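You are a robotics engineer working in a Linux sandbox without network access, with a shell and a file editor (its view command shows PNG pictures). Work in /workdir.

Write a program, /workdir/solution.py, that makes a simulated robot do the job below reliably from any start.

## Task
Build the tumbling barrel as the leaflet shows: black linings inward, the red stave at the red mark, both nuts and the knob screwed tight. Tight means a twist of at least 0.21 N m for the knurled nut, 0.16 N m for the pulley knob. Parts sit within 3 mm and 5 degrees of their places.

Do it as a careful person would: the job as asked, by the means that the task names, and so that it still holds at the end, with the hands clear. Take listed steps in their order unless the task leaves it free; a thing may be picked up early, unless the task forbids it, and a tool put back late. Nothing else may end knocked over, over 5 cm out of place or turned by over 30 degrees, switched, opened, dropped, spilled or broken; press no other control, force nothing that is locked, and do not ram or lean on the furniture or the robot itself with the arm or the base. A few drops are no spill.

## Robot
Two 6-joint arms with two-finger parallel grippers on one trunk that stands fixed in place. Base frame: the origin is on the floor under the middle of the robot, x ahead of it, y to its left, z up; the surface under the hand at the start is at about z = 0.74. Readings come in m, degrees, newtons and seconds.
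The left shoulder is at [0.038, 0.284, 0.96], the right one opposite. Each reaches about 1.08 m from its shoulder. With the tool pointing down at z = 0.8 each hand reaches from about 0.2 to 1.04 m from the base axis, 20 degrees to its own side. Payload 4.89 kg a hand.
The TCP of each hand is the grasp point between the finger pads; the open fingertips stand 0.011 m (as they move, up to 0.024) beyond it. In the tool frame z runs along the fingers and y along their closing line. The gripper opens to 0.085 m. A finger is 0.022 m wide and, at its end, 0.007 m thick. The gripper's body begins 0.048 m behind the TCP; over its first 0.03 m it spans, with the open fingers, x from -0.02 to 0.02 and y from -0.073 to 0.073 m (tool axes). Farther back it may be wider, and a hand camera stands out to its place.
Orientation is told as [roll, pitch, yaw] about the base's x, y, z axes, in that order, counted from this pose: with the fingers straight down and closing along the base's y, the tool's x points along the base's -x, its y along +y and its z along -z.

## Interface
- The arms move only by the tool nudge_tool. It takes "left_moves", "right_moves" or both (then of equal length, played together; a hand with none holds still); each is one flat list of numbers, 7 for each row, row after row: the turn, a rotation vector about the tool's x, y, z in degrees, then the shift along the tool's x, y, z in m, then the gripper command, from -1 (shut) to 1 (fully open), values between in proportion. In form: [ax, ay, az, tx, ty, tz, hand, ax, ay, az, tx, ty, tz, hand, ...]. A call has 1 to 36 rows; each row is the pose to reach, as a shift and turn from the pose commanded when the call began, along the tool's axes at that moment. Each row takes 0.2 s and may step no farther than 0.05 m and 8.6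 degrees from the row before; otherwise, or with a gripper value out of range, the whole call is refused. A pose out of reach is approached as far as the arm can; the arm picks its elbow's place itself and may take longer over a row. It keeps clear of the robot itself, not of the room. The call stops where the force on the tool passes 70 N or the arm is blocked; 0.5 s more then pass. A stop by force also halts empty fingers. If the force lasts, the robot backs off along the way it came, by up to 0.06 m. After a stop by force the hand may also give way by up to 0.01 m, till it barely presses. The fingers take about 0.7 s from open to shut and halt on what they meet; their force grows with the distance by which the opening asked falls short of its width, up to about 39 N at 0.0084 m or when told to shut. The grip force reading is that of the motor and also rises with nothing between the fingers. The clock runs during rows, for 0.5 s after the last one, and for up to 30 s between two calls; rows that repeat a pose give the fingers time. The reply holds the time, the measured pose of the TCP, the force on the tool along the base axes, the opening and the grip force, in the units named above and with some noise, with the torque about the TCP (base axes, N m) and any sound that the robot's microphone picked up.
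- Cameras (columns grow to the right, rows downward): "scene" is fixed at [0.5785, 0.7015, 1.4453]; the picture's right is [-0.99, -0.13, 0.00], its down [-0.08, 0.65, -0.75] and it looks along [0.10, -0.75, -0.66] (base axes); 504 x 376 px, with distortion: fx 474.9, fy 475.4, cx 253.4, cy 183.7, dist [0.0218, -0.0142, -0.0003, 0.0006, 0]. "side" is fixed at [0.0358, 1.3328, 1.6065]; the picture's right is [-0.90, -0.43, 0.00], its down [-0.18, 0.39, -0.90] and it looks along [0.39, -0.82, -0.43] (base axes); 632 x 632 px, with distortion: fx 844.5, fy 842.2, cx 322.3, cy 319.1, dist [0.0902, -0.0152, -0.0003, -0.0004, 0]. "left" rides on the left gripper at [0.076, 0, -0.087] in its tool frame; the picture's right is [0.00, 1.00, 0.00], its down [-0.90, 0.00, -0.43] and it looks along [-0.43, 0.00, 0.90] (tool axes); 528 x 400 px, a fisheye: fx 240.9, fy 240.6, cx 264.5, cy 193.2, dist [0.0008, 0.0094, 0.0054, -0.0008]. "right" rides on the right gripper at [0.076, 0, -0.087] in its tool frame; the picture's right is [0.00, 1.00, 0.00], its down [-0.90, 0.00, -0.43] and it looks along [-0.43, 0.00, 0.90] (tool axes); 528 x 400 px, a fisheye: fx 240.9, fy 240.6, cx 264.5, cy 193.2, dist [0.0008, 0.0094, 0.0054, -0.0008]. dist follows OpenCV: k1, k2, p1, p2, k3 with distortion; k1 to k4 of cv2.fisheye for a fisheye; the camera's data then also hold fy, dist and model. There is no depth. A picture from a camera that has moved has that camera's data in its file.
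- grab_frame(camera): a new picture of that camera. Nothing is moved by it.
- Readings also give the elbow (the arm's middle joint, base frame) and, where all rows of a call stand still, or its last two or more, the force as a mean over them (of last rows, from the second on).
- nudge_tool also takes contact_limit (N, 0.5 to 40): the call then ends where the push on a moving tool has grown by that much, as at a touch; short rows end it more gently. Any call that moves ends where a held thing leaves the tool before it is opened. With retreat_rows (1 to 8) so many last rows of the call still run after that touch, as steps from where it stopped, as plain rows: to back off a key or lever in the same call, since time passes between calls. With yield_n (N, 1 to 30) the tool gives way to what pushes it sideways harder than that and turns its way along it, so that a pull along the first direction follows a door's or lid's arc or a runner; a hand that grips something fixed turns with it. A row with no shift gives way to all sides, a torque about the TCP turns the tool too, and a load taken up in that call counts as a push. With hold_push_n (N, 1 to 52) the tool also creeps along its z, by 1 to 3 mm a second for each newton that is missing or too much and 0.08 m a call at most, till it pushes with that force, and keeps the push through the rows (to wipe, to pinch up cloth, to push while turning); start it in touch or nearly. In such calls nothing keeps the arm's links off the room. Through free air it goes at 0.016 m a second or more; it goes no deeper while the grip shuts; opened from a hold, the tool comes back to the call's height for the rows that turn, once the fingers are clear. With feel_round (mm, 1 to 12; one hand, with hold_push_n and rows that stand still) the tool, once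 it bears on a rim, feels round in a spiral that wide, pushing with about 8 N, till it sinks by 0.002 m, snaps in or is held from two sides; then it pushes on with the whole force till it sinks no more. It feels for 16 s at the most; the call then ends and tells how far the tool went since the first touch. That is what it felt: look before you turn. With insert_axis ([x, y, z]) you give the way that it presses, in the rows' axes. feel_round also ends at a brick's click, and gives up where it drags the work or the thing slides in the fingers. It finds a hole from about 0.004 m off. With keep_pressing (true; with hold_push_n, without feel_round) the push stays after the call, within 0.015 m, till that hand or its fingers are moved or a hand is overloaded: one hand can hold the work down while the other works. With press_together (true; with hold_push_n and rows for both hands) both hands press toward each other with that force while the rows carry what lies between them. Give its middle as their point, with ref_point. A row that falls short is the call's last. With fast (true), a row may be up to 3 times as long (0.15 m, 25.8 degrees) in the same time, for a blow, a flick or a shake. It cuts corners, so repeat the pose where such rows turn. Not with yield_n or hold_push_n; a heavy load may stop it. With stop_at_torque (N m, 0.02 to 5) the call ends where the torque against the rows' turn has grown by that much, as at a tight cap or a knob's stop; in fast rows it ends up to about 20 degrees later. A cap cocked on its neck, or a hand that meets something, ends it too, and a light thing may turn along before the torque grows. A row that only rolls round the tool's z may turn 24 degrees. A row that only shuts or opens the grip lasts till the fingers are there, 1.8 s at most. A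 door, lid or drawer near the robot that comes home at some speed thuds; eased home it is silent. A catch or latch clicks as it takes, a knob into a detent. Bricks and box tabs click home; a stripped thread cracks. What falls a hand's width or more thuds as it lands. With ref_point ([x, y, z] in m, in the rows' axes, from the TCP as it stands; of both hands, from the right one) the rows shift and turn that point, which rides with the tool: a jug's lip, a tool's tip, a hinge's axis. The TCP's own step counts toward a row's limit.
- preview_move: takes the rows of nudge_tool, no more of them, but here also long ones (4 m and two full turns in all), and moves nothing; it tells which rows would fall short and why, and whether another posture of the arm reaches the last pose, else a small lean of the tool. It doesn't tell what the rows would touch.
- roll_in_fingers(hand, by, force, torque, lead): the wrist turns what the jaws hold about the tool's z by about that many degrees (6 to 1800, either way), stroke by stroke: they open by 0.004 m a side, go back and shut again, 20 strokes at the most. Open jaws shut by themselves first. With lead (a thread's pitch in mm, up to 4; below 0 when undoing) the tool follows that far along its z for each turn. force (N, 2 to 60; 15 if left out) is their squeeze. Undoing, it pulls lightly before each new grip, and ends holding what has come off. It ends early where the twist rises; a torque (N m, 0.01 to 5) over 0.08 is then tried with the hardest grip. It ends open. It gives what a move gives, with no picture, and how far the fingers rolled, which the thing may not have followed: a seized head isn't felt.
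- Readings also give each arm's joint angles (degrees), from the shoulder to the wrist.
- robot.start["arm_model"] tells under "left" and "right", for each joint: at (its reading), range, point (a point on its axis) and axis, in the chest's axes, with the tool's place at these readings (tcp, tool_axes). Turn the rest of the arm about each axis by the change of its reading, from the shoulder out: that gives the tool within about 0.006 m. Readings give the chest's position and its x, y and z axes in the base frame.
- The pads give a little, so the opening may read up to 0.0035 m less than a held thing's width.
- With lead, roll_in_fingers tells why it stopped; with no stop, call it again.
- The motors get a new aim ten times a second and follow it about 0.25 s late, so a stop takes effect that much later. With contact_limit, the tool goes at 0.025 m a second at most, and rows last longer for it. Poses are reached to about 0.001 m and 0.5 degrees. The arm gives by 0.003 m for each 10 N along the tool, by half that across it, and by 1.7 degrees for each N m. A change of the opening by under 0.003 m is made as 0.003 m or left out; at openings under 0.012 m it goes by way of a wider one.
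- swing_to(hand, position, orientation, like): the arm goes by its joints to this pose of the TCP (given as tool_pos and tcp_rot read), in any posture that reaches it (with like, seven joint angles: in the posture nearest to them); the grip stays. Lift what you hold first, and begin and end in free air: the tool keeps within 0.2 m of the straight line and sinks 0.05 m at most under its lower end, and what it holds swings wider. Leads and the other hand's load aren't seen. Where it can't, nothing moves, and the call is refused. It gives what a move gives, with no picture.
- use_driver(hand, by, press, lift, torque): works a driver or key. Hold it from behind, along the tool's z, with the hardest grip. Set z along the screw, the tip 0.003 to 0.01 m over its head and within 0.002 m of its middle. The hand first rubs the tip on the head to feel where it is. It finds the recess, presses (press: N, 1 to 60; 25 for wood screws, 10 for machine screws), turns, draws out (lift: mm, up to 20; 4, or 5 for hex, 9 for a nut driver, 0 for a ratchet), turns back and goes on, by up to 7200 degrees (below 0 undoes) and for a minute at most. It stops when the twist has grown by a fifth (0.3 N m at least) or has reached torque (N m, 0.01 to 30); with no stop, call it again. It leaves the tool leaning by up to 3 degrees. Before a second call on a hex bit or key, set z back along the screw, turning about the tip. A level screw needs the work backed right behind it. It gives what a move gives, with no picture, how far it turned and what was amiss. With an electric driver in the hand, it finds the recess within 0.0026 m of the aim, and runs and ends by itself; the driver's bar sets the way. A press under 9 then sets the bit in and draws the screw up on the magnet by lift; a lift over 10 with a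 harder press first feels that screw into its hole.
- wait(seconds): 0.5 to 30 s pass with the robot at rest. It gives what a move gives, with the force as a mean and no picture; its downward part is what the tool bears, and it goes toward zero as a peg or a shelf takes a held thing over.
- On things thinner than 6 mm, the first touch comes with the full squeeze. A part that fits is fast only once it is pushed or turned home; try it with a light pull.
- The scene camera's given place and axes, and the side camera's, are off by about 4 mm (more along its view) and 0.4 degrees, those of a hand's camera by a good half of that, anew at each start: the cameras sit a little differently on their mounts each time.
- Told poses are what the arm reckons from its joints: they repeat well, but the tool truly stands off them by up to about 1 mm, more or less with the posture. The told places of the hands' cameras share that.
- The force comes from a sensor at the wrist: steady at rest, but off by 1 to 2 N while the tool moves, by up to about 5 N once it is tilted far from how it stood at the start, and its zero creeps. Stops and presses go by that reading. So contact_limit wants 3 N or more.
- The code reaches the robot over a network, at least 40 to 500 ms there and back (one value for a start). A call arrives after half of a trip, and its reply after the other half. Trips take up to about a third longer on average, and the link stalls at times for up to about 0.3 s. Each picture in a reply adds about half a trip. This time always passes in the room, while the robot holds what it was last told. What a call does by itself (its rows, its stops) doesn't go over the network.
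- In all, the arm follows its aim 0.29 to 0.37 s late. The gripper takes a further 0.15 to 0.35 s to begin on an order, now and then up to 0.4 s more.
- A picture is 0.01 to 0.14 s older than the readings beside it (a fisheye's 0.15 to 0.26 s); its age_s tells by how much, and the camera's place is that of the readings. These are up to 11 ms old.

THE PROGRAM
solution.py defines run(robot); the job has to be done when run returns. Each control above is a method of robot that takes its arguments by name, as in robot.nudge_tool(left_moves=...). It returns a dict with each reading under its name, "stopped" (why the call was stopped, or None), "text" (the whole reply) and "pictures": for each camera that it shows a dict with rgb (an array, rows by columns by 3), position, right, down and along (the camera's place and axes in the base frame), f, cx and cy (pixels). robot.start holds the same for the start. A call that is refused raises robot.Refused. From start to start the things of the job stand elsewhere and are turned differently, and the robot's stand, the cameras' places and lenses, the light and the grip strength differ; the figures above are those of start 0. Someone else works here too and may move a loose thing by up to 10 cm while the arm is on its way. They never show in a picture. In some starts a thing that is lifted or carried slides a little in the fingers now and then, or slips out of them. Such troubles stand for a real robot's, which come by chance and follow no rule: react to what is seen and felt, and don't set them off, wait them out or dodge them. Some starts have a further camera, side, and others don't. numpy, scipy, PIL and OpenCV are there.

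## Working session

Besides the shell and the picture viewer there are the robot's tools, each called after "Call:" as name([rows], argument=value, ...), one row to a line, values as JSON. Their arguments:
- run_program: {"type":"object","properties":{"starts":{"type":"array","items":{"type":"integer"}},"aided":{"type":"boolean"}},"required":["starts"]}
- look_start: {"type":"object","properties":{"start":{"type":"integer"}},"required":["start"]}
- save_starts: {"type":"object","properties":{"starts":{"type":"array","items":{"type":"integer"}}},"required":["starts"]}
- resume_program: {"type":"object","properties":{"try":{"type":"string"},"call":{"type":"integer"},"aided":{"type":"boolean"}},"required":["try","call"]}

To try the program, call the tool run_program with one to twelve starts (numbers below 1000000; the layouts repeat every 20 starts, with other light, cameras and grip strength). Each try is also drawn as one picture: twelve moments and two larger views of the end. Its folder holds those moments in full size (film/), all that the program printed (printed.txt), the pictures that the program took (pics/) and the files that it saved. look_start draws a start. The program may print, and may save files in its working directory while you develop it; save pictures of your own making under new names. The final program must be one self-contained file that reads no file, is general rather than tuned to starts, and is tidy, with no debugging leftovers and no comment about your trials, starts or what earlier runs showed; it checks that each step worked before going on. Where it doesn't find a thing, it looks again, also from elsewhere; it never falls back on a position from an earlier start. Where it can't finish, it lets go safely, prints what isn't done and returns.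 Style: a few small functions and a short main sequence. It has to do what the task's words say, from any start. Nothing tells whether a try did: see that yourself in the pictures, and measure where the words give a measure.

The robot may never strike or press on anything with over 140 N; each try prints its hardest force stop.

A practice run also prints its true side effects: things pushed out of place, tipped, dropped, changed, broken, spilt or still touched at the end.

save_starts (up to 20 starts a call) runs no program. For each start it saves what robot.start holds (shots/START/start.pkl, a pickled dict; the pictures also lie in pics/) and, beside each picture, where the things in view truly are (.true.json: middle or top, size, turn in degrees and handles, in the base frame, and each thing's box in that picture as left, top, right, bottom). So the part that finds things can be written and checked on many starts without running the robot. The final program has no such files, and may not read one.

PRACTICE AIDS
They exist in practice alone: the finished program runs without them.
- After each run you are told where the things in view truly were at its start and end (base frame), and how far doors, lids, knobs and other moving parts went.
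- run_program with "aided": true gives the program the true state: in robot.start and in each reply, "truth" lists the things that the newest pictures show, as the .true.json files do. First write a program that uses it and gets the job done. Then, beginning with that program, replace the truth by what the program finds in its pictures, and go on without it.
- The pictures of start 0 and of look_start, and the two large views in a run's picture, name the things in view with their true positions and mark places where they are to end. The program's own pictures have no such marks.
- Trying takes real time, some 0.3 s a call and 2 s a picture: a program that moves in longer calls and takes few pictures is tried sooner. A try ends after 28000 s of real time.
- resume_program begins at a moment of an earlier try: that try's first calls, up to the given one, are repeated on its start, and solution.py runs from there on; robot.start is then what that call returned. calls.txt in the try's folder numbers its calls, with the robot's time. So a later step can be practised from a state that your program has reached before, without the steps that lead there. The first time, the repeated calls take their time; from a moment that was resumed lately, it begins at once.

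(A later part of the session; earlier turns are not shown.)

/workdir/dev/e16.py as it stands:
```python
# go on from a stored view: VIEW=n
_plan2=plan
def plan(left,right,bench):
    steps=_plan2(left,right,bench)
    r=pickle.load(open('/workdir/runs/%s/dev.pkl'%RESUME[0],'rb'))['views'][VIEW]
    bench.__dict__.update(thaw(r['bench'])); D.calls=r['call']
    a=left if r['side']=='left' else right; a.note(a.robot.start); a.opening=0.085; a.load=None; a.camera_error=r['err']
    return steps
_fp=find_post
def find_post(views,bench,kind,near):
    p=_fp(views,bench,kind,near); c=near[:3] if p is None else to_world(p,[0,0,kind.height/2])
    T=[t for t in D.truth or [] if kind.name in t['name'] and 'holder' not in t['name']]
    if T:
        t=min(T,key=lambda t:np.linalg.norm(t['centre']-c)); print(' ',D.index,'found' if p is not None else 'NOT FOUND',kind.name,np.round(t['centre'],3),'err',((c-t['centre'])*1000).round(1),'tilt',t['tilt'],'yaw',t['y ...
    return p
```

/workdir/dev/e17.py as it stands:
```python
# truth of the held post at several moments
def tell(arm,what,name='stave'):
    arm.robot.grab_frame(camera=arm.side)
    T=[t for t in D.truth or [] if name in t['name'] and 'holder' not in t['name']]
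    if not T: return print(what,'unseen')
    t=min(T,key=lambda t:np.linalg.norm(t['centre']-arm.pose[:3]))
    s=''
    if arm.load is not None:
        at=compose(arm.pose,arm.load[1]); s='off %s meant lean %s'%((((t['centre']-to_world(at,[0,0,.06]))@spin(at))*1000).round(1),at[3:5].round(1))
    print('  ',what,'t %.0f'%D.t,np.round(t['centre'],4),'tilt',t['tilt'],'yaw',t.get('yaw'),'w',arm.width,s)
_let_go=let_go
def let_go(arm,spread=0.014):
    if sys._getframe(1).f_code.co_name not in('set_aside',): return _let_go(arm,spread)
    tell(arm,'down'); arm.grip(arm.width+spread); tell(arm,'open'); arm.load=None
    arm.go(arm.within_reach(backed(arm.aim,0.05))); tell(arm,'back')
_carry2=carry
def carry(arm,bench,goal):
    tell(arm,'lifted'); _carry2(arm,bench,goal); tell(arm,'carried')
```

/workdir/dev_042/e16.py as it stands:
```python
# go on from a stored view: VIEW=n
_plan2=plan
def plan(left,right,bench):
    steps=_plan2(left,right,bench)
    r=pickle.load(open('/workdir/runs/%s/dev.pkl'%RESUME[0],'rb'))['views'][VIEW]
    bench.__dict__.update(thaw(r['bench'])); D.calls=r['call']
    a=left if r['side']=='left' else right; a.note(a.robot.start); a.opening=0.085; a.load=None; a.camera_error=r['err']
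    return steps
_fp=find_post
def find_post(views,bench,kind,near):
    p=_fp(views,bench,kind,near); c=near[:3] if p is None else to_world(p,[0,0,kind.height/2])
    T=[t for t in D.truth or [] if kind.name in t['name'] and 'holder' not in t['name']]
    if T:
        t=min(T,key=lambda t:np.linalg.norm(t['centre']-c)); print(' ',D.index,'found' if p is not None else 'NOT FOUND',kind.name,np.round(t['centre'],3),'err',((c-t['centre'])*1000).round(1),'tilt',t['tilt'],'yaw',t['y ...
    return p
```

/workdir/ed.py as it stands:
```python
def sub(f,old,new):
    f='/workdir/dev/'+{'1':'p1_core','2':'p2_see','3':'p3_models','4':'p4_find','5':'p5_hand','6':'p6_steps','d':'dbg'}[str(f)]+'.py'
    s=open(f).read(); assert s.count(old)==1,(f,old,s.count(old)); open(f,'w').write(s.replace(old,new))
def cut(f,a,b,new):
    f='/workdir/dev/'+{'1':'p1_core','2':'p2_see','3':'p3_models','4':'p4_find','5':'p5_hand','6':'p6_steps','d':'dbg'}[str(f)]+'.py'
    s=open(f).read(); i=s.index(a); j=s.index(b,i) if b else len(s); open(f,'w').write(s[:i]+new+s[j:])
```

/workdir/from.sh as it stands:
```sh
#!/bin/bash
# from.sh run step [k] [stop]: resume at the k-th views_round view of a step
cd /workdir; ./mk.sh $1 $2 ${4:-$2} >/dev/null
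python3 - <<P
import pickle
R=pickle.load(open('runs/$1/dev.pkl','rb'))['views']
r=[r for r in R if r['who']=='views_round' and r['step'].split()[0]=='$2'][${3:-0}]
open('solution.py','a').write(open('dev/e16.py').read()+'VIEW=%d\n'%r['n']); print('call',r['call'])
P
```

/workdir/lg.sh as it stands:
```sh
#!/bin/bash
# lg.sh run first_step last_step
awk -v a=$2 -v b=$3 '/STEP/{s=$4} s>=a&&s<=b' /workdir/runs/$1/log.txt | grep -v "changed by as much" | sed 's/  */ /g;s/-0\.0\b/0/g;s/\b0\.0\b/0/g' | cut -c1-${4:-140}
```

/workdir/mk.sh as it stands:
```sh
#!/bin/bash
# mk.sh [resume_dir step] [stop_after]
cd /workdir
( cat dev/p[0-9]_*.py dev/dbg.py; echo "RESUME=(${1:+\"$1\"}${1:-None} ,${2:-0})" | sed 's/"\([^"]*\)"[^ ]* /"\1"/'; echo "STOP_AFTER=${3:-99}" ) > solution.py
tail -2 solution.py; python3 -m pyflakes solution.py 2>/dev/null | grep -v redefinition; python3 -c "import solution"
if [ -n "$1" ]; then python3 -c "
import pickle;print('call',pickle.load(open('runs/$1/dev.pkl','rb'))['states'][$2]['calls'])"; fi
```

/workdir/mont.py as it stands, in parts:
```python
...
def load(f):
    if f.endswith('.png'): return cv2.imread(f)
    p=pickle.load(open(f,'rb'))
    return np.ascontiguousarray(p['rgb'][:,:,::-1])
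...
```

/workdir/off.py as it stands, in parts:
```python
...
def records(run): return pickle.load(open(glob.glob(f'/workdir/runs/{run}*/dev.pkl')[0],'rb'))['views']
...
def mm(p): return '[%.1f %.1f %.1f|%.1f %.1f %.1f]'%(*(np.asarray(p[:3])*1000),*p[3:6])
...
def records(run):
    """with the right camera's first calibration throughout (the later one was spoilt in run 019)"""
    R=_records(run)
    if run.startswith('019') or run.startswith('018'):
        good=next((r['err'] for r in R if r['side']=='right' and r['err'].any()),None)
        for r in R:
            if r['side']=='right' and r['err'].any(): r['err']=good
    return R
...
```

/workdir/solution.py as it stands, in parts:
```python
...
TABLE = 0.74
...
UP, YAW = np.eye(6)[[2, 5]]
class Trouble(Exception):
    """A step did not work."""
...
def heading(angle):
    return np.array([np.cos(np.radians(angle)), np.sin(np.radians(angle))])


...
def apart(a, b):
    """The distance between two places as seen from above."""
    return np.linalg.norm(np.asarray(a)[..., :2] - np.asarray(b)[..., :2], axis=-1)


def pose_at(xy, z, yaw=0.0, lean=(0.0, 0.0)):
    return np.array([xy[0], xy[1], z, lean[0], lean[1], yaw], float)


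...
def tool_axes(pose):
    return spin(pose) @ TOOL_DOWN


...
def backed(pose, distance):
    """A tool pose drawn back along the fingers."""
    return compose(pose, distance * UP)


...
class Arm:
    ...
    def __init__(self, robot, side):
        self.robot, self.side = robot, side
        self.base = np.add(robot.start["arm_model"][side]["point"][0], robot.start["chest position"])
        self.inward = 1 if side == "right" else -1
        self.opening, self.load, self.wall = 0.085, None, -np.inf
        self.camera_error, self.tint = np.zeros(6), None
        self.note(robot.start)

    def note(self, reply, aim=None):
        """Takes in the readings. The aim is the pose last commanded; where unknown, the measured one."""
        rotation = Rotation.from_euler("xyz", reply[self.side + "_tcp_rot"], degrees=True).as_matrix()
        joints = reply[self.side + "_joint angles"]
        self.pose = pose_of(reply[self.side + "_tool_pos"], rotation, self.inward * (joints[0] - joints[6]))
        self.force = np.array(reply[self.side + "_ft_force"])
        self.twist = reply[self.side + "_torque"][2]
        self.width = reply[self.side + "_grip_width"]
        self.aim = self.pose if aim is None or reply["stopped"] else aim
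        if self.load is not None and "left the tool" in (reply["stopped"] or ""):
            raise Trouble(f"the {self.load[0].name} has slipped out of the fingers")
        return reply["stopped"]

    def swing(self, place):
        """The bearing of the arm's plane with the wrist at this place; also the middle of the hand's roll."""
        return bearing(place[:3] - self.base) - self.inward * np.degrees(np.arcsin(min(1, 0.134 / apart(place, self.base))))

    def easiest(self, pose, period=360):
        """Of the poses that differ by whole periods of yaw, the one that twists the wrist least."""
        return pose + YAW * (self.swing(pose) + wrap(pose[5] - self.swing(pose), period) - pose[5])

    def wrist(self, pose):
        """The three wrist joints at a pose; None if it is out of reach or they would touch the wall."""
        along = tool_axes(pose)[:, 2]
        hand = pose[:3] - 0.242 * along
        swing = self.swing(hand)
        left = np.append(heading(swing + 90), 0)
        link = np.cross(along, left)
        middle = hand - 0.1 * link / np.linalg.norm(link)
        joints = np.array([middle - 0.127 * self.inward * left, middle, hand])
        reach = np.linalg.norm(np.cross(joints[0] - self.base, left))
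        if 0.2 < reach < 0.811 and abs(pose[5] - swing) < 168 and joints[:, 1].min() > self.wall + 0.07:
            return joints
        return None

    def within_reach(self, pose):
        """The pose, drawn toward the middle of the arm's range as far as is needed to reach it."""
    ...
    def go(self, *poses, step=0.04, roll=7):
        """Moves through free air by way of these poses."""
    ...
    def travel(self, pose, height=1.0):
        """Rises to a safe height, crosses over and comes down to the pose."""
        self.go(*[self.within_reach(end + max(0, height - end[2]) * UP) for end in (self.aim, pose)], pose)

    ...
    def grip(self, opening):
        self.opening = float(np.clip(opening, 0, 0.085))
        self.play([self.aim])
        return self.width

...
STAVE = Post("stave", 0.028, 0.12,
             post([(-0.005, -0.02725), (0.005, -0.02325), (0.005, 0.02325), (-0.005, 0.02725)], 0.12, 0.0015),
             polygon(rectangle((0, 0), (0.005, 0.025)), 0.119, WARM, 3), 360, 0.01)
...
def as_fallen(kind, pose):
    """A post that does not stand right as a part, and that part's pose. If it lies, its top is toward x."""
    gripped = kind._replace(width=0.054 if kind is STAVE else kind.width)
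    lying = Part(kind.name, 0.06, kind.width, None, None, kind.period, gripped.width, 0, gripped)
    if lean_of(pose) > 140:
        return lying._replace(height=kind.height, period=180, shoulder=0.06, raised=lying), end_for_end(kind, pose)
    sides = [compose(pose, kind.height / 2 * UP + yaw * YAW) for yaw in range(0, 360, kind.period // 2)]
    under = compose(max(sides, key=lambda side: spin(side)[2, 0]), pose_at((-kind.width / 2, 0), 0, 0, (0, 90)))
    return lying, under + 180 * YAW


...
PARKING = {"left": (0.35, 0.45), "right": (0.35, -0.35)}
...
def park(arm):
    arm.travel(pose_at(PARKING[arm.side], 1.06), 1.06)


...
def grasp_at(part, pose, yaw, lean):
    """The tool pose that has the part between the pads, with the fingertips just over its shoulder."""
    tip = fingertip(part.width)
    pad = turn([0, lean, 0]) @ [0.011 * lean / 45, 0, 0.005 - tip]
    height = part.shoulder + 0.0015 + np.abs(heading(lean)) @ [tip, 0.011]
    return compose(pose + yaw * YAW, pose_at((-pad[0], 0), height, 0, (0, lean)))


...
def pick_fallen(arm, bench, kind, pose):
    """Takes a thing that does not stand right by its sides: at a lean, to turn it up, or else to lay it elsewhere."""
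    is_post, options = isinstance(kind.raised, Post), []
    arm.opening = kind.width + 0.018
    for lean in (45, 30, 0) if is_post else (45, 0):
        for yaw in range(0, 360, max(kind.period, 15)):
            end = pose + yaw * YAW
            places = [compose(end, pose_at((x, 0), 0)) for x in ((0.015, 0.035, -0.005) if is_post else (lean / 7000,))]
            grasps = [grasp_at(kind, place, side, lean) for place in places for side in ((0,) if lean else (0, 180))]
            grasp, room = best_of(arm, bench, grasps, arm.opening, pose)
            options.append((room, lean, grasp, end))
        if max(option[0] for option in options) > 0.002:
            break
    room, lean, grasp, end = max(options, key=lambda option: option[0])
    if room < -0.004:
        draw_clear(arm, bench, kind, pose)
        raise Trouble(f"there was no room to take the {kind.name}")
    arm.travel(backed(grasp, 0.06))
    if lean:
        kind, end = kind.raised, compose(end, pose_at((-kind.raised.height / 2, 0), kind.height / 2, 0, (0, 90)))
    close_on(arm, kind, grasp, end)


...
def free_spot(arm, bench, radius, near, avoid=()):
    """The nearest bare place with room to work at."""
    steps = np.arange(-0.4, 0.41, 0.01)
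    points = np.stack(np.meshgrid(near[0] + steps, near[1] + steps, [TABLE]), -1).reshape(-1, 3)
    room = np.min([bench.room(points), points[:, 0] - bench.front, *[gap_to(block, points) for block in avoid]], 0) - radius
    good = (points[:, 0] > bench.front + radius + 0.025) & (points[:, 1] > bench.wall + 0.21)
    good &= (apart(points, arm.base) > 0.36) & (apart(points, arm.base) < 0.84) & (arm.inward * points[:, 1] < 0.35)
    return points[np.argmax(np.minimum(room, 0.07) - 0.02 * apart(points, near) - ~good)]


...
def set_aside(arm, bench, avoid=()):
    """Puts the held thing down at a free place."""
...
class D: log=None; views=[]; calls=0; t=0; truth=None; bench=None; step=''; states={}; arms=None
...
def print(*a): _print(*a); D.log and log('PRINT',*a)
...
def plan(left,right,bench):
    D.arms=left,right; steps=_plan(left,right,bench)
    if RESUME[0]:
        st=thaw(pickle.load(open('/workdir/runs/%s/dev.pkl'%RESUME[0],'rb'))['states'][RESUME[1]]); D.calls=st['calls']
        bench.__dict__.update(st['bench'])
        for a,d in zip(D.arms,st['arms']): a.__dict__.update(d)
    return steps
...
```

```bash
cd /workdir && ./lg.sh 045_start29 11 11 | grep -v -E "views_round|fit find_post|fit laid" | head -40; grep -n -B1 -A6 "^37[89]\|^38[0-3]" runs/045_start29/calls.txt | cut -c1-200 | head -20
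```

```text
366 0 STEP 11 a stave
381 832 find_post -> [532.6 -110.7 745.0|19.2 -87.9 12.3]
381 832 PRINT 11 found stave [ 0.474 -0.124 0.745] err [-0. 0.5 0. ] tilt 90 yaw 102.0
385 854 feel close_on [-0.4 -0.1 0.3|0.1 0.1 0.1] F [-0.1 1.2 1.7] w 0.0724
386 856 grip 0.0524 F [-0.3 1.2 1.7] 27.8
387 858 pick_fallen -> None
387 858 free_spot -> [ 0.547 -0.1916 0.74 ]
388 858 PRINT lifted t 858 [ 0.473 -0.124 0.759] tilt 76 yaw 102.0 w 0.0512 off [10.1 0.4 1. ] meant lean [ 19.3 -87.8]
390 866 PRINT carried t 866 [ 0.558 -0.203 0.828] tilt 24 yaw -135.0 w 0.0501 off [16.2 -0.4 2.8] meant lean [0. 0.2]
392 873 feel set_aside [0 -0.1 0.2|0.1 0.2 0.1] F [-0.3 2.3 0.8] w 0.0501
393 873 PRINT down t 873 [ 0.558 -0.203 0.797] tilt 23 yaw -135.0 w 0.0501 off [15.9 -0.2 2.9] meant lean [0. 0.2]
395 876 PRINT open t 876 [ 0.532 -0.176 0.745] tilt 90 yaw -135.0 w 0.064 off [-21.4 0.7 -49.3] meant lean [0. 0.2]
397 878 PRINT back t 878 [ 0.532 -0.176 0.745] tilt 90 yaw -135.0 w 0.064 
397 878 set_aside -> None
416 913 find_post -> [573.3 -218.1 745.0|-64.1 -63.2 134.6]
416 913 PRINT 11 found stave [ 0.532 -0.176 0.745] err [-0.9 0.7 0. ] tilt 90 yaw -135.0
419 929 feel close_on [-0.3 0.4 -0.2|0 0.4 0] F [-1.4 1.4 1.2] w 0.072
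420 932 grip 0.0549 F [-1. 1.3 0.8] 28.7
421 933 pick_fallen -> None
421 933 free_spot -> [ 0.5446 -0.1789 0.74 ]
422 933 PRINT lifted t 933 [ 0.532 -0.176 0.769] tilt 90 yaw -135.0 w 0.0549 off [ -1.1 -0.4 -55.1] meant lean [-0.1 0.1]
424 937 PRINT carried t 937 [ 0.545 -0.179 0.77 ] tilt 90 yaw -120.0 w 0.0549 off [ -0.8 0.2 -54.4] meant lean [-0.2 0.1]
426 943 feel set_aside [-0.1 0.3 5.9|-0.1 0 -0.2] F [-1. 1.1 1.6] w 0.0549
427 943 PRINT down t 943 [ 0.545 -0.179 0.745] tilt 90 yaw -120.0 w 0.0549 off [ -0.6 0.1 -54.9] meant lean [-0.1 0.1]
429 945 PRINT open t 945 [ 0.545 -0.179 0.745] tilt 90 yaw -120.0 w 0.0696 off [ -0.6 0.1 -54.9] meant lean [-0.1 0.1]
431 947 PRINT back t 947 [ 0.545 -0.179 0.745] tilt 90 yaw -120.0 w 0.0696 
431 947 set_aside -> None
450 984 find_post -> [596.6 -208.7 745.0|-45.4 -77.7 149.7]
450 984 PRINT 11 found stave [ 0.545 -0.179 0.745] err [-0.2 0.5 0. ] tilt 90 yaw -120.0
454 1006 feel close_on [0.4 -0.4 -0.3|0 0.1 0] F [-0.4 1.8 1.4] w 0.0724
455 1008 grip 0.0553 F [-0.2 1.7 1.7] 27.5
456 1010 pick_fallen -> None
456 1010 free_spot -> [0.8521 0.2406 0.74 ]
457 1010 PRINT lifted t 1010 [ 0.546 -0.18 0.77 ] tilt 90 yaw -120.0 w 0.0553 off [-0.1 0.5 -1.8] meant lean [-45.3 -77.6]
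461 1032 PRINT carried t 1032 [0.852 0.24 0.824] tilt 0 yaw 120.0 w 0.0553 off [-0. -0.6 -1.7] meant lean [ 0. -0.2]
463 1038 feel set_aside [0 0 7.2|0.2 -0.2 0] F [-0.1 0.9 3.1] w 0.0553
464 1038 PRINT down t 1038 [0.853 0.24 0.8 ] tilt 0 yaw 120.0 w 0.0553 off [ 0.3 -0.9 -1.3] meant lean [ 0.2 -0.3]
466 1040 PRINT open t 1040 [0.853 0.24 0.8 ] tilt 0 yaw 120.0 w 0.0699 off [ 0.4 -1. -1.2] meant lean [ 0.1 -0.2]
468 1042 PRINT back t 1042 [0.853 0.24 0.8 ] tilt 0 yaw 120.0 w 0.0699 
468 1042 set_aside -> None
377-377 825.4 s wait
378:378 825.8 s grab_frame
379:379 830.1 s nudge_tool
380:380 831.5 s wait
381:381 832.0 s grab_frame
382:382 844.1 s nudge_tool
383:383 849.6 s nudge_tool
384-384 850.9 s nudge_tool
385-385 853.9 s nudge_tool
386-386 856.4 s nudge_tool
387-387 858.1 s nudge_tool
388-388 858.7 s grab_frame
389-389 866.5 s nudge_tool
```

```bash
cd /workdir && cat > /tmp/e.py <<'E'
from ed import *
sub(5,'''    for lean in (45, 30, 0) if is_post else (45, 0):
        for yaw''','''    for lean in (45, 30, 0) if is_post else (45, 0):
        # Between the corners of leaning pads a stave swivels unless it is held near its middle.
        offsets = [lean / 7000] if not is_post else (0.004, 0.012, -0.004) if lean else (0, 0.02, -0.02, 0.04, -0.04)
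        for yaw''')
sub(5,'''for x in ((0.015, 0.035, -0.005) if is_post else (lean / 7000,))]''','''for x in offsets]''')
E
python3 /tmp/e.py; ./from.sh 042_start29 11 5 11; cat dev/e17.py >> solution.py
```

```text
call 366
```

Call:
resume_program(try="042_start29", call=366, aided=true)

```text
start 29: the program ran to its end; ended at 1004 s after 82 calls; force stops 0; side effects: none; picture: runs/046_start29/film.png
truly, at the start (base frame, m): barrel foot middle [0.715, -0.054, 0.824], turned -79.0 degrees; barrel stave middle [0.566, 0.2, 0.806], turned 101.0 degrees; barrel stave middle [0.615, 0.21, 0.806], turned 101.0 degrees; barrel stave middle [0.664, 0.219, 0.806], turned 101.0 degrees; barrel stave middle [0.713, 0.229, 0.806], turned 101.0 degrees; red hatch stave middle [0.581, 0.121, 0.806], turned 101.0 degrees; barrel stave middle [0.63, 0.131, 0.806], turned 101.0 degrees; barrel stave middle [0.679, 0.141, 0.806], turned 101.0 degrees; barrel stave middle [0.728, 0.15, 0.806], turned 101.0 degrees; lifter bar middle [0.588, 0.27, 0.8], turned -79.0 degrees; lifter bar middle [0.666, 0.286, 0.8], turned -79.0 degrees; barrel top plate middle [0.728, -0.308, 0.776], turned -171.0 degrees; nylon spacer middle [0.554, -0.309, 0.744], turned -122.0 degrees; nylon spacer middle [0.493, -0.443, 0.744], turned -144.0 degrees; belt pulley middle [0.836, -0.536, 0.748], turned 161.0 degrees; knurled nut middle [0.55, -0.367, 0.746], turned -73.0 degrees
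truly, at the end (base frame, m): barrel foot middle [0.696, -0.041, 0.824], turned -79.0 degrees; barrel stave middle [0.566, 0.2, 0.806], turned 101.0 degrees; barrel stave middle [0.708, 0.021, 0.812], turned -12.0 degrees; barrel stave middle [0.749, -0.006, 0.812], turned -56.0 degrees; barrel stave middle [0.662, 0.012, 0.812], turned 34.0 degrees; red hatch stave middle [0.644, -0.076, 0.812], turned 123.0 degrees; barrel stave middle [0.732, -0.093, 0.812], turned -146.0 degrees; barrel stave middle [0.683, -0.102, 0.812], turned 169.0 degrees; barrel stave middle [0.758, -0.053, 0.812], turned -102.0 degrees; lifter bar middle [0.691, -0.012, 0.806], turned -79.0 degrees; lifter bar middle [0.702, -0.071, 0.806], turned -79.0 degrees; barrel top plate middle [0.728, -0.308, 0.776], turned -171.0 degrees; nylon spacer middle [0.554, -0.309, 0.744], turned -122.0 degrees; nylon spacer middle [0.493, -0.443, 0.744], turned -144.0 degrees; belt pulley middle [0.836, -0.536, 0.748], turned 161.0 degrees; knurled nut middle [0.55, -0.367, 0.746], turned -73.0 degrees
  11 found stave [ 0.474 -0.124  0.745] err [-0.1  0.4  0. ] tilt 90 yaw 102.0
   lifted t 858 [ 0.474 -0.124  0.77 ] tilt 90 yaw 102.0 w 0.0528 off [0.1 0.7 0.1] meant lean [ 18.3 -88. ]
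   carried t 880 [0.864 0.266 0.823] tilt 1 yaw -45.0 w 0.0488 off [ 5.2 -0.5 -1.3] meant lean [-0.1  0. ]
   down t 886 [0.864 0.266 0.8  ] tilt 1 yaw -46.0 w 0.0484 off [ 5.2 -0.2 -1.1] meant lean [ 0.1 -0.1]
   open t 889 [0.863 0.265 0.8  ] tilt 0 yaw -46.0 w 0.0624 off [ 3.7 -0.3 -1.1] meant lean [ 0.1 -0.1]
   back t 891 [0.863 0.265 0.8  ] tilt 0 yaw -46.0 w 0.0624 
  11 found stave [0.863 0.265 0.8  ] err [-0.7  0.2  0. ] tilt 0 yaw -46.0
dev stop
calls 448 t 1003.6 views 14
```

```bash
cd /workdir && cat > /tmp/e.py <<'E'
from ed import *
sub(5,'np.minimum(room, 0.07) - 0.02 * apart(points, near)','np.minimum(room, 0.045) - 0.05 * apart(points, near)')
E
python3 /tmp/e.py; ./from.sh 043_start29 11 5 11; cat dev/e17.py >> solution.py
```

```text
call 554
```

Call:
resume_program(try="043_start29", call=554, aided=true)

```text
start 29: the program ran to its end; ended at 2209 s after 441 calls; force stops 0; side effects: none; picture: runs/047_start29/film.png
truly, at the start (base frame, m): barrel foot middle [0.715, -0.054, 0.824], turned -79.0 degrees; barrel stave middle [0.566, 0.2, 0.806], turned 101.0 degrees; barrel stave middle [0.615, 0.21, 0.806], turned 101.0 degrees; barrel stave middle [0.664, 0.219, 0.806], turned 101.0 degrees; barrel stave middle [0.713, 0.229, 0.806], turned 101.0 degrees; red hatch stave middle [0.581, 0.121, 0.806], turned 101.0 degrees; barrel stave middle [0.63, 0.131, 0.806], turned 101.0 degrees; barrel stave middle [0.679, 0.141, 0.806], turned 101.0 degrees; barrel stave middle [0.728, 0.15, 0.806], turned 101.0 degrees; lifter bar middle [0.588, 0.27, 0.8], turned -79.0 degrees; lifter bar middle [0.666, 0.286, 0.8], turned -79.0 degrees; barrel top plate middle [0.728, -0.308, 0.776], turned -171.0 degrees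; nylon spacer middle [0.554, -0.309, 0.744], turned -122.0 degrees; nylon spacer middle [0.493, -0.443, 0.744], turned -144.0 degrees; belt pulley middle [0.836, -0.536, 0.748], turned 161.0 degrees; knurled nut middle [0.55, -0.367, 0.746], turned -73.0 degrees
truly, at the end (base frame, m): barrel foot middle [0.696, -0.041, 0.824], turned -79.0 degrees; barrel stave middle [0.566, 0.2, 0.806], turned 101.0 degrees; barrel stave middle [0.708, 0.021, 0.812], turned -12.0 degrees; barrel stave middle [0.749, -0.006, 0.812], turned -56.0 degrees; barrel stave middle [0.552, -0.188, 0.745], turned 150.0 degrees; red hatch stave middle [0.644, -0.076, 0.812], turned 123.0 degrees; barrel stave middle [0.732, -0.093, 0.812], turned -146.0 degrees; barrel stave middle [0.683, -0.102, 0.812], turned 169.0 degrees; barrel stave middle [0.758, -0.053, 0.812], turned -102.0 degrees; lifter bar middle [0.691, -0.012, 0.806], turned -79.0 degrees; lifter bar middle [0.702, -0.071, 0.806], turned -79.0 degrees; barrel top plate middle [0.728, -0.308, 0.776], turned -171.0 degrees; nylon spacer middle [0.554, -0.309, 0.744], turned -122.0 degrees; nylon spacer middle [0.493, -0.443, 0.744], turned -144.0 degrees; belt pulley middle [0.836, -0.536, 0.748], turned 161.0 degrees; knurled nut middle [0.55, -0.367, 0.746], turned -73.0 degrees
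] tilt 180 yaw -134.0
Trouble with a stave: the fingers missed the stave.
  11 found stave [ 0.526 -0.178  0.8  ] err [-0.3  0.8  0.1] tilt 180 yaw -134.0
Trouble with a stave: the fingers missed the stave.
  11 found stave [ 0.526 -0.178  0.8  ] err [-0.4  0.8  0.1] tilt 180 yaw -134.0
Trouble with a stave: the fingers missed the stave.
  11 found stave [ 0.526 -0.178  0.8  ] err [-0.6  1.   0.1] tilt 180 yaw -133.0
Trouble with a stave: the fingers missed the stave.
  11 found stave [ 0.526 -0.178  0.8  ] err [-0.8  0.9  0.1] tilt 180 yaw -133.0
Trouble with a stave: the fingers missed the stave.
  11 found stave [ 0.473 -0.129  0.745] err [-0.8  1.2  0. ] tilt 90 yaw -134.0
   lifted t 1889 [ 0.473 -0.129  0.77 ] tilt 90 yaw -134.0 w 0.0532 off [ 0.4 -0.4  1.1] meant lean [62.3 64.9]
   carried t 1895 [ 0.552 -0.187  0.825] tilt 0 yaw -135.0 w 0.0532 off [-0.2 -0.5  0.9] meant lean [-0.1 -0. ]
   down t 1904 [ 0.552 -0.187  0.8  ] tilt 0 yaw -135.0 w 0.0528 off [0.2 0.3 1. ] meant lean [-0.4 -0.2]
   open t 1907 [ 0.588 -0.216  0.747] tilt 92 yaw -134.0 w 0.0668 off [ 46.3   5.6 -51.8] meant lean [0.  0.1]
   back t 1909 [ 0.589 -0.214  0.745] tilt 90 yaw -132.0 w 0.0668 
  11 found stave [ 0.589 -0.214  0.745] err [-0.8  1.1  0. ] tilt 90 yaw -132.0
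   lifted t 1962 [ 0.589 -0.214  0.769] tilt 90 yaw -132.0 w 0.052 off [  1.7  -0.1 -55.7] meant lean [-0.1  0.1]
   carried t 1968 [ 0.552 -0.188  0.77 ] tilt 89 yaw 150.0 w 0.052 off [  1.6   0.4 -55.1] meant lean [-0.2  0.3]
   down t 1974 [ 0.552 -0.188  0.745] tilt 90 yaw 150.0 w 0.052 off [  1.5  -0.1 -55.3] meant lean [-0.1  0.3]
   open t 1976 [ 0.552 -0.188  0.745] tilt 90 yaw 150.0 w 0.0657 off [  1.5  -0.1 -55.3] meant lean [-0.1  0.3]
   back t 1978 [ 0.552 -0.188  0.745] tilt 90 yaw 150.0 w 0.066 
  11 found stave [ 0.552 -0.188  0.745] err [0.5 1.1 0. ] tilt 90 yaw 150.0
Trouble with a stave: the fingers missed the stave.
  11 found stave [ 0.552 -0.188  0.745] err [0.3 0.9 0. ] tilt 90 yaw 150.0
Trouble with a stave: the fingers missed the stave.
  11 found stave [ 0.552 -0.188  0.745] err [0.3 0.8 0. ] tilt 90 yaw 150.0
Trouble with a stave: the fingers missed the stave.
Not done: a stave, a stave, clearing the left hand, the top plate, the spacer, the spacer, the nut, the nut, tightening the nut, tightening the nut, tightening the nut, tightening the nut, tightening the nut, the pulley, the knob, tightening the knob, tightening the knob, clearing the right hand.
calls 995 t 2208.5 views 96
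```

```bash
cd /workdir && ./lg.sh 047_start29 11 11 | grep -v -E "views_round|fit find_post|fit laid|measure_|recover|PRINT" | head -70
```

```text
554 0 STEP 11 a stave
571 1263 find_post -> [525.8 -176.9 860.1|-163.3 76.4 -5.6]
574 1282 feel close_on [0.2 -0.2 0.6|-0.1 0.3 0.2] F [-1.1 1.7 2.4] w 0.072
575 1285 grip 0.0632 F [-1.8 1.5 2.2] 25.2
575 1285 TROUBLE in pick_fallen the fingers missed the stave
606 1346 find_post -> [525.5 -176.8 860.1|-179.7 15.0 35.0]
609 1364 feel close_on [-0.2 0.2 0.3|-0.1 0.3 0.2] F [-1.4 1.3 2.3] w 0.0724
610 1366 grip 0.0632 F [-1.8 1.6 2.3] 24.5
610 1366 TROUBLE in pick_fallen the fingers missed the stave
641 1428 find_post -> [525.7 -176.8 860.2|-179.6 16.9 33.8]
644 1447 feel close_on [0 0.3 0.2|0.1 0.2 -0.1] F [-1.3 1.9 2.4] w 0.0724
645 1449 grip 0.0632 F [-1.3 1.7 2.5] 24.3
645 1449 TROUBLE in pick_fallen the fingers missed the stave
676 1511 find_post -> [525.6 -176.8 860.1|-174.2 -46.7 74.6]
679 1530 feel close_on [0.2 0.5 0.4|0 0.3 -0.2] F [-1.6 1.8 2.4] w 0.0724
680 1532 grip 0.0632 F [-1.3 2.1 2.7] 25.2
680 1532 TROUBLE in pick_fallen the fingers missed the stave
713 1596 find_post -> [525.7 -176.9 860.1|-180.3 4.0 42.1]
716 1614 feel close_on [-0.9 0.2 0.6|0 0.2 0] F [-1.9 1.9 1.9] w 0.0724
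717 1616 grip 0.0584 F [-2. 2.3 4.6] 26.1
717 1616 TROUBLE in pick_fallen the fingers missed the stave
752 1683 find_post -> [525.5 -176.7 860.1|-176.5 37.0 19.7]
755 1702 feel close_on [-0.5 0.2 0.4|0.1 0.3 -0.1] F [-2.1 2.1 2.6] w 0.0724
756 1704 grip 0.0632 F [-1.8 2.5 2.8] 25.4
756 1704 TROUBLE in pick_fallen the fingers missed the stave
793 1774 find_post -> [525.3 -176.8 860.1|-171.2 56.3 6.8]
796 1791 feel close_on [0 0 0.6|0 0.3 -0.1] F [-1.9 1.9 2.9] w 0.0724
797 1793 grip 0.0628 F [-1.9 1.8 2.9] 25.4
797 1793 TROUBLE in pick_fallen the fingers missed the stave
800 1798 SOUND heard: thud
838 1868 find_post -> [428.9 -86.2 745.0|62.4 64.9 -223.9]
841 1885 feel close_on [0.7 -0.3 -0.7|0.1 -0.1 0] F [-2.4 2. 3.1] w 0.072
842 1887 grip 0.0532 F [-2. 1.7 3. ] 27.7
843 1889 pick_fallen -> None
843 1889 free_spot -> [ 0.5516 -0.1869 0.74 ]
850 1904 feel set_aside [0 -0.1 4.8|-0.4 -0.2 0] F [0.1 3.7 3.6] w 0.0528
855 1909 set_aside -> None
872 1942 find_post -> [543.6 -172.9 745.0|60.1 67.0 138.1]
875 1957 feel close_on [0.4 -0.2 0.6|0.1 0.3 0.1] F [-1.8 1.7 2.2] w 0.0724
876 1960 grip 0.0524 F [-1.8 1.9 4.5] 27.1
877 1962 pick_fallen -> None
877 1962 free_spot -> [ 0.5531 -0.1863 0.74 ]
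882 1974 feel set_aside [-0.1 -0.4 6.4|-0.1 0.3 0.2] F [-1.7 2.6 3.3] w 0.052
887 1978 set_aside -> None
908 2015 find_post -> [583.2 -135.4 745.0|77.3 -46.1 -300.8]
912 2031 feel close_on [-22.9 -31.0 236.7|-8.6 4.9 44.1] F [-1.5 0.8 3.1] w 0.0724
913 2033 grip 0 F [-1.2 1.3 3.2] 15.5
913 2033 TROUBLE in pick_fallen the fingers missed the stave
945 2095 find_post -> [582.5 -135.3 745.0|77.7 -45.4 59.7]
949 2113 feel close_on [-16.6 -28.3 236.3|-7.0 4.4 39.8] F [-1.9 1.7 3.6] w 0.072
950 2115 grip 0 F [-1.6 1.4 3.4] 20.1
950 2115 TROUBLE in pick_fallen the fingers missed the stave
986 2183 find_post -> [582.3 -135.2 745.0|77.9 -45.0 -300.0]
990 2201 feel close_on [-17.9 -24.8 236.6|-6.7 4.1 37.9] F [-1.4 1.4 3.5] w 0.0724
991 2203 grip 0 F [-1.6 1.3 3.5] 15.6
991 2203 TROUBLE in pick_fallen the fingers missed the stave
```

```bash
cd /workdir && cat > dev/e19.py <<'E'
def retake_post(arm,bench,seat):
    pose=np.array([.5832,-.1354,.745,77.3,-46.1,-300.8]); kind,under=as_fallen(STAVE,pose)
    g=arm.easiest(grasp_at(kind,under,0,45)); print(mm(g),arm.wrist(g))
    arm.travel(pose_at(g,1.0,g[5]))
    axes=tool_axes(arm.aim); p=backed(g,.06)
    row=[*Rotation.from_matrix(axes.T @ tool_axes(p)).as_rotvec(degrees=True),*(axes.T @ (p[:3] - arm.aim[:3])),1]
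    r=arm.robot.r.preview_move(left_moves=row); print({k:v for k,v in r.items() if k!='pictures'})
    arm.go(p); print(D.last['text']); print(D.last['stopped'])
    raise KeyboardInterrupt
E
python3 - <<'E'
from off import *
R=records('047_start29'); print([(i,r['n'],r['call']) for i,r in enumerate([r for r in R if r['who']=='views_round'])][::5])
E
./from.sh 047_start29 11 45 11; cat dev/e17.py dev/e19.py >> solution.py
```

```text
[(0, 0, 557), (5, 9, 594), (10, 18, 629), (15, 27, 664), (20, 36, 701), (25, 45, 736), (30, 54, 779), (35, 63, 818), (40, 68, 860), (45, 73, 892), (50, 82, 933), (55, 91, 972)]
call 892
```

Call:
resume_program(try="047_start29", call=892, aided=true)

```text
start 29: the program ran to its end; ended at 1993 s after 3 calls; force stops 0; side effects: none; picture: runs/048_start29/film.png
truly, at the start (base frame, m): barrel foot middle [0.715, -0.054, 0.824], turned -79.0 degrees; barrel stave middle [0.566, 0.2, 0.806], turned 101.0 degrees; barrel stave middle [0.615, 0.21, 0.806], turned 101.0 degrees; barrel stave middle [0.664, 0.219, 0.806], turned 101.0 degrees; barrel stave middle [0.713, 0.229, 0.806], turned 101.0 degrees; red hatch stave middle [0.581, 0.121, 0.806], turned 101.0 degrees; barrel stave middle [0.63, 0.131, 0.806], turned 101.0 degrees; barrel stave middle [0.679, 0.141, 0.806], turned 101.0 degrees; barrel stave middle [0.728, 0.15, 0.806], turned 101.0 degrees; lifter bar middle [0.588, 0.27, 0.8], turned -79.0 degrees; lifter bar middle [0.666, 0.286, 0.8], turned -79.0 degrees; barrel top plate middle [0.728, -0.308, 0.776], turned -171.0 degrees; nylon spacer middle [0.554, -0.309, 0.744], turned -122.0 degrees; nylon spacer middle [0.493, -0.443, 0.744], turned -144.0 degrees; belt pulley middle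 [0.836, -0.536, 0.748], turned 161.0 degrees; knurled nut middle [0.55, -0.367, 0.746], turned -73.0 degrees
truly, at the end (base frame, m): barrel foot middle [0.696, -0.041, 0.824], turned -79.0 degrees; barrel stave middle [0.566, 0.2, 0.806], turned 101.0 degrees; barrel stave middle [0.708, 0.021, 0.812], turned -12.0 degrees; barrel stave middle [0.749, -0.006, 0.812], turned -56.0 degrees; barrel stave middle [0.516, -0.178, 0.745], turned 150.0 degrees; red hatch stave middle [0.644, -0.076, 0.812], turned 123.0 degrees; barrel stave middle [0.732, -0.093, 0.812], turned -146.0 degrees; barrel stave middle [0.683, -0.102, 0.812], turned 169.0 degrees; barrel stave middle [0.758, -0.053, 0.812], turned -102.0 degrees; lifter bar middle [0.691, -0.012, 0.806], turned -79.0 degrees; lifter bar middle [0.702, -0.071, 0.806], turned -79.0 degrees; barrel top plate middle [0.728, -0.308, 0.776], turned -171.0 degrees; nylon spacer middle [0.554, -0.309, 0.744], turned -122.0 degrees; nylon spacer middle [0.493, -0.443, 0.744], turned -144.0 degrees; belt pulley middle [0.836, -0.536, 0.748], turned 161.0 degrees; knurled nut middle [0.55, -0.367, 0.746], turned -73.0 degrees
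4, -0.076, 0.812], 'size': [0.055, 0.01, 0.12], 'yaw': 123.0, 'tilt': 0, 'foot_top_z': [0.752, 0.872]}, {'name': 'barrel stave', 'centre': [0.732, -0.093, 0.812], 'size': [0.055, 0.01, 0.12], 'yaw': -146.0, 'tilt': 0, 'foot_top_z': [0.752, 0.872]}, {'name': 'barrel stave', 'centre': [0.683, -0.102, 0.812], 'size': [0.055, 0.01, 0.12], 'yaw': 169.0, 'tilt': 0, 'foot_top_z': [0.752, 0.872]}, {'name': 'barrel stave', 'centre': [0.758, -0.053, 0.812], 'size': [0.055, 0.01, 0.12], 'yaw': -102.0, 'tilt': 0, 'foot_top_z': [0.752, 0.872]}, {'name': 'lifter bar', 'centre': [0.691, -0.012, 0.806], 'size': [0.012, 0.012, 0.108], 'yaw': -79.0, 'tilt': 0, 'foot_top_z': [0.752, 0.86]}, {'name': 'lifter bar', 'centre': [0.702, -0.071, 0.806], 'size': [0.012, 0.012, 0.108], 'yaw': -79.0, 'tilt': 0, 'foot_top_z': [0.752, 0.86]}, {'name': 'barrel top plate', 'centre': [0.728, -0.308, 0.776], 'size': [0.2, 0.2, 0.072], 'yaw': -171.0, 'tilt': 0, 'foot_top_z': [0.74, 0.812]}, {'name': 'nylon spacer', 'centre': [0.554, -0.309, 0.744], 'size': [0.022, 0.022, 0.009], 'yaw': -122.0, 'tilt': 0, 'foot_top_z': [0.74, 0.749]}, {'name': 'nylon spacer', 'centre': [0.493, -0.443, 0.744], 'size': [0.022, 0.022, 0.009], 'yaw': -144.0, 'tilt': 0, 'foot_top_z': [0.74, 0.749]}, {'name': 'belt pulley', 'centre': [0.836, -0.536, 0.748], 'size': [0.055, 0.055, 0.016], 'yaw': 161.0, 'tilt': 0, 'foot_top_z': [0.74, 0.756]}, {'name': 'knurled nut', 'centre': [0.55, -0.367, 0.746], 'size': [0.028, 0.028, 0.013], 'yaw': -73.0, 'tilt': 0, 'foot_top_z': [0.74, 0.753]}]}
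t: 1993.2
left_tool_pos: [0.5327, -0.223, 0.8266]
left_tcp_rot: [0.1, 40.2, -120.7]
left_ft_force: [-1.7, 1.2, 3.8]
left_torque: [-0.46, -0.1, -0.15]
left_grip_width: 0.0852
left_gripper_force: 0.1
left_joint angles: [54.3, 65.0, 0.0, 39.2, 85.7, 126.3, -60.3]
left_elbow: [0.2788, 0.1031, 1.1402]
left hand out of reach, approached as far as the arm can: row 7 (row 7: the arm would meet the other arm; short by 0.021 m and 5.0 degrees)
right_tool_pos: [0.3498, -0.3501, 1.0599]
right_tcp_rot: [0.0, 0.1, 0.0]
right_ft_force: [-0.2, 0.4, 0.3]
right_torque: [-0.1, 0.0, 0.01]
right_grip_width: 0.0852
right_gripper_force: 0.0
right_joint angles: [-13.1, -31.9, 0.0, 124.6, 92.6, 90.0, -13.1]
right_elbow: [-0.1569, -0.362, 1.3211]
left joints allow a turn about the tool's z of: [110.0, -230.0]
chest position: [-0.0001, -0.0001, 0.9599]
chest axes: [[1.0, -0.0001, 0.0], [0.0001, 1.0, 0.0], [0.0, 0.0, 1.0]]
None
dev stop
calls 894 t 1993.2 views 0
```

```bash
cd /workdir && cat > /tmp/e.py <<'E'
from ed import *
sub(1,'''        self.camera_error, self.tint = np.zeros(6), None
''','''        self.camera_error, self.tint, self.unreached = np.zeros(6), None, []
''')
sub(1,'''        self.aim = self.pose if aim is None or reply["stopped"] else aim
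''','''        short = aim is not None and "out of reach" in reply["text"]
        self.aim = self.pose if aim is None or short or reply["stopped"] else aim
        if short and np.linalg.norm(aim[:3] - self.pose[:3]) > 0.01:
            self.unreached.append(aim)
            raise Trouble(f"the {self.side} arm fell short of {np.round(aim, 3)}")
''')
sub(1,'''        along = tool_axes(pose)[:, 2]
        hand =''','''        if any(np.all(np.abs(pose - other) < [0.03, 0.03, 0.03, 15, 15, 30]) for other in self.unreached):
            return None
        along = tool_axes(pose)[:, 2]
        hand =''')
sub(4,'arm.travel(pose_at(PARKING[arm.side], 1.06), 1.06)','arm.travel(pose_at(PARKING[arm.side], 1.22), 1.06)')
sub(3,'shoulder=0.06, raised=lying','shoulder=0.088, raised=lying')
E
python3 /tmp/e.py
cat > dev/e20.py <<'E'
def truth(arm,near):
    arm.robot.grab_frame(camera=arm.side)
    T=[t for t in D.truth or [] if 'stave' in t['name'] and 'holder' not in t['name']]
    return min(T,key=lambda t:apart(t['centre'],near))
rng=np.random.default_rng(1)
def release(arm,mode,near):
    f=arm.force; w=arm.width; s=''
    if 'B' in mode: arm.go(arm.aim+.001*UP)
    t0=truth(arm,near)
    if 'C' in mode: arm.grip(w-.002); s+=' %.4f'%arm.width; arm.grip(w+.003); s+=' %.4f'%arm.width
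    if 'E' in mode: arm.grip(w+.003); s+=' %.4f'%arm.width
    if 'C' not in mode and 'E' not in mode: arm.grip(w+.014)
    ts=[truth(arm,near) for _ in range(4)]; n=heading(t0['yaw']+90)
    if 'C' in mode or 'E' in mode: arm.grip(w+.014)
    arm.load=None; arm.go(arm.within_reach(backed(arm.aim,.05)))
    print(mode,'w',w,'tilt',t0['tilt'],'>',[t['tilt'] for t in ts],[round(1000*(np.subtract(t['centre'],t0['centre'])[:2]@n)) for t in ts],s)
def retake_post(arm,bench,seat):
    global let_go
    park(D.arms[1]); near=np.array([.53,-.18,.74,0,0,0]); bench.tried=[]
    for mode in MODES:
      for _ in range(4):
        arm.opening=.085; arm.travel(pose_at(near,.98,arm.swing(near))); t=truth(arm,near); near=pose_at(t['centre'],TABLE)
        if abs(t['tilt']-90)>40:
            way=t['yaw']+rng.choice([-90,90]); arm.opening=0
            p=arm.easiest(pose_at(near[:2]-.035*heading(way),TABLE+.13,way),180); arm.travel(p); arm.go(p+pose_at(.04*heading(way),0),step=.005); arm.go(arm.aim+.08*UP); continue
        kind=as_fallen(STAVE,pose_at((0,0),0,0,(0,90)))[0]._replace(period=180)
        pick_fallen(arm,bench,kind,pose_at(near,TABLE,t['yaw']+90))
        up=isinstance(arm.load[0],Post)
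        let_go=(lambda arm:release(arm,mode,arm.pose)) if up else _let_go
        arm.aim=arm.aim
        set_aside(arm,bench); near=bench.last_held
        if up: break
    raise KeyboardInterrupt
_let_go=let_go
_free=free_spot
def free_spot(arm,bench,radius,near,avoid=()): return np.array([.56,-.185,TABLE])
MODES=['A','B','C','BC','E']*3
E
./from.sh 043_start29 11 5 11; cat dev/e20.py >> solution.py; sed -i 's/a.__dict__.update(d)/a.__dict__.update(d)/' solution.py
```

```text
call 554
```

Call:
resume_program(try="043_start29", call=554, aided=true)

```text
start 29: the program ran to its end; ended at 1657 s after 210 calls; force stops 0; side effects: none; picture: runs/049_start29/film.png
truly, at the start (base frame, m): barrel foot middle [0.715, -0.054, 0.824], turned -79.0 degrees; barrel stave middle [0.566, 0.2, 0.806], turned 101.0 degrees; barrel stave middle [0.615, 0.21, 0.806], turned 101.0 degrees; barrel stave middle [0.664, 0.219, 0.806], turned 101.0 degrees; barrel stave middle [0.713, 0.229, 0.806], turned 101.0 degrees; red hatch stave middle [0.581, 0.121, 0.806], turned 101.0 degrees; barrel stave middle [0.63, 0.131, 0.806], turned 101.0 degrees; barrel stave middle [0.679, 0.141, 0.806], turned 101.0 degrees; barrel stave middle [0.728, 0.15, 0.806], turned 101.0 degrees; lifter bar middle [0.588, 0.27, 0.8], turned -79.0 degrees; lifter bar middle [0.666, 0.286, 0.8], turned -79.0 degrees; barrel top plate middle [0.728, -0.308, 0.776], turned -171.0 degrees; nylon spacer middle [0.554, -0.309, 0.744], turned -122.0 degrees; nylon spacer middle [0.493, -0.443, 0.744], turned -144.0 degrees; belt pulley middle [0.836, -0.536, 0.748], turned 161.0 degrees; knurled nut middle [0.55, -0.367, 0.746], turned -73.0 degrees
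truly, at the end (base frame, m): barrel foot middle [0.696, -0.041, 0.824], turned -79.0 degrees; barrel stave middle [0.566, 0.2, 0.806], turned 101.0 degrees; barrel stave middle [0.708, 0.021, 0.812], turned -12.0 degrees; barrel stave middle [0.749, -0.006, 0.812], turned -56.0 degrees; barrel stave middle [0.561, -0.185, 0.745], turned 120.0 degrees; red hatch stave middle [0.644, -0.076, 0.812], turned 123.0 degrees; barrel stave middle [0.732, -0.093, 0.812], turned -146.0 degrees; barrel stave middle [0.683, -0.102, 0.812], turned 169.0 degrees; barrel stave middle [0.758, -0.053, 0.812], turned -102.0 degrees; lifter bar middle [0.691, -0.012, 0.806], turned -79.0 degrees; lifter bar middle [0.702, -0.071, 0.806], turned -79.0 degrees; barrel top plate middle [0.728, -0.308, 0.776], turned -171.0 degrees; nylon spacer middle [0.554, -0.309, 0.744], turned -122.0 degrees; nylon spacer middle [0.493, -0.443, 0.744], turned -144.0 degrees; belt pulley middle [0.836, -0.536, 0.748], turned 161.0 degrees; knurled nut middle [0.55, -0.367, 0.746], turned -73.0 degrees
A w 0.0528 tilt 1 > [0, 0, 0, 0] [0, 0, 0, 0] 
Trouble with a stave: the left arm fell short of [   0.531   -0.237    0.806   38.971  -22.5   -120.   ].
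Trouble with a stave: the left arm fell short of [   0.527   -0.209    1.03    35.271  -20.123 -112.307].
Trouble with a stave: the left arm fell short of [   0.517   -0.179    1.034   35.178  -20.086 -112.301].
A w 0.0524 tilt 180 > [180, 180, 180, 180] [1, 1, 1, 1] 
B w 0.0553 tilt 1 > [0, 0, 0, 0] [1, 1, 1, 1] 
C w 0.0528 tilt 180 > [100, 98, 98, 98] [-57, -57, -57, -57]  0.0528 0.0560
BC w 0.0528 tilt 0 > [90, 90, 90, 90] [47, 47, 47, 47]  0.0512 0.0560
Trouble with a stave: the left arm fell short of [   0.511   -0.214    0.806   22.5    -38.971 -150.   ].
Trouble with a stave: the left arm fell short of [   0.524   -0.205    1.03    15.815  -27.923 -118.227].
Trouble with a stave: the left arm fell short of [   0.514   -0.174    1.04    15.815  -27.923 -118.227].
Trouble with a stave: the left arm fell short of [   0.503   -0.144    1.04    15.815  -27.923 -118.227].
Trouble with a stave: the left arm fell short of [   0.492   -0.113    1.04    15.815  -27.923 -118.227].
Trouble with a stave: the left arm fell short of [   0.482   -0.083    1.04    15.815  -27.923 -118.227].
Trouble with a stave: the left arm fell short of [   0.471   -0.051    1.04    15.815  -27.923 -118.227].
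Trouble with clearing the hand: the left arm fell short of [   0.461   -0.021    1.04    15.815  -27.923 -118.227].
Trouble with clearing the hand: the left arm fell short of [0.35 0.45 1.22 0.   0.   0.  ].
Not done: a stave, a stave, clearing the left hand, the top plate, the spacer, the spacer, the nut, the nut, tightening the nut, tightening the nut, tightening the nut, tightening the nut, tightening the nut, the pulley, the knob, tightening the knob, tightening the knob, clearing the right hand.
calls 764 t 1656.9 views 4
```

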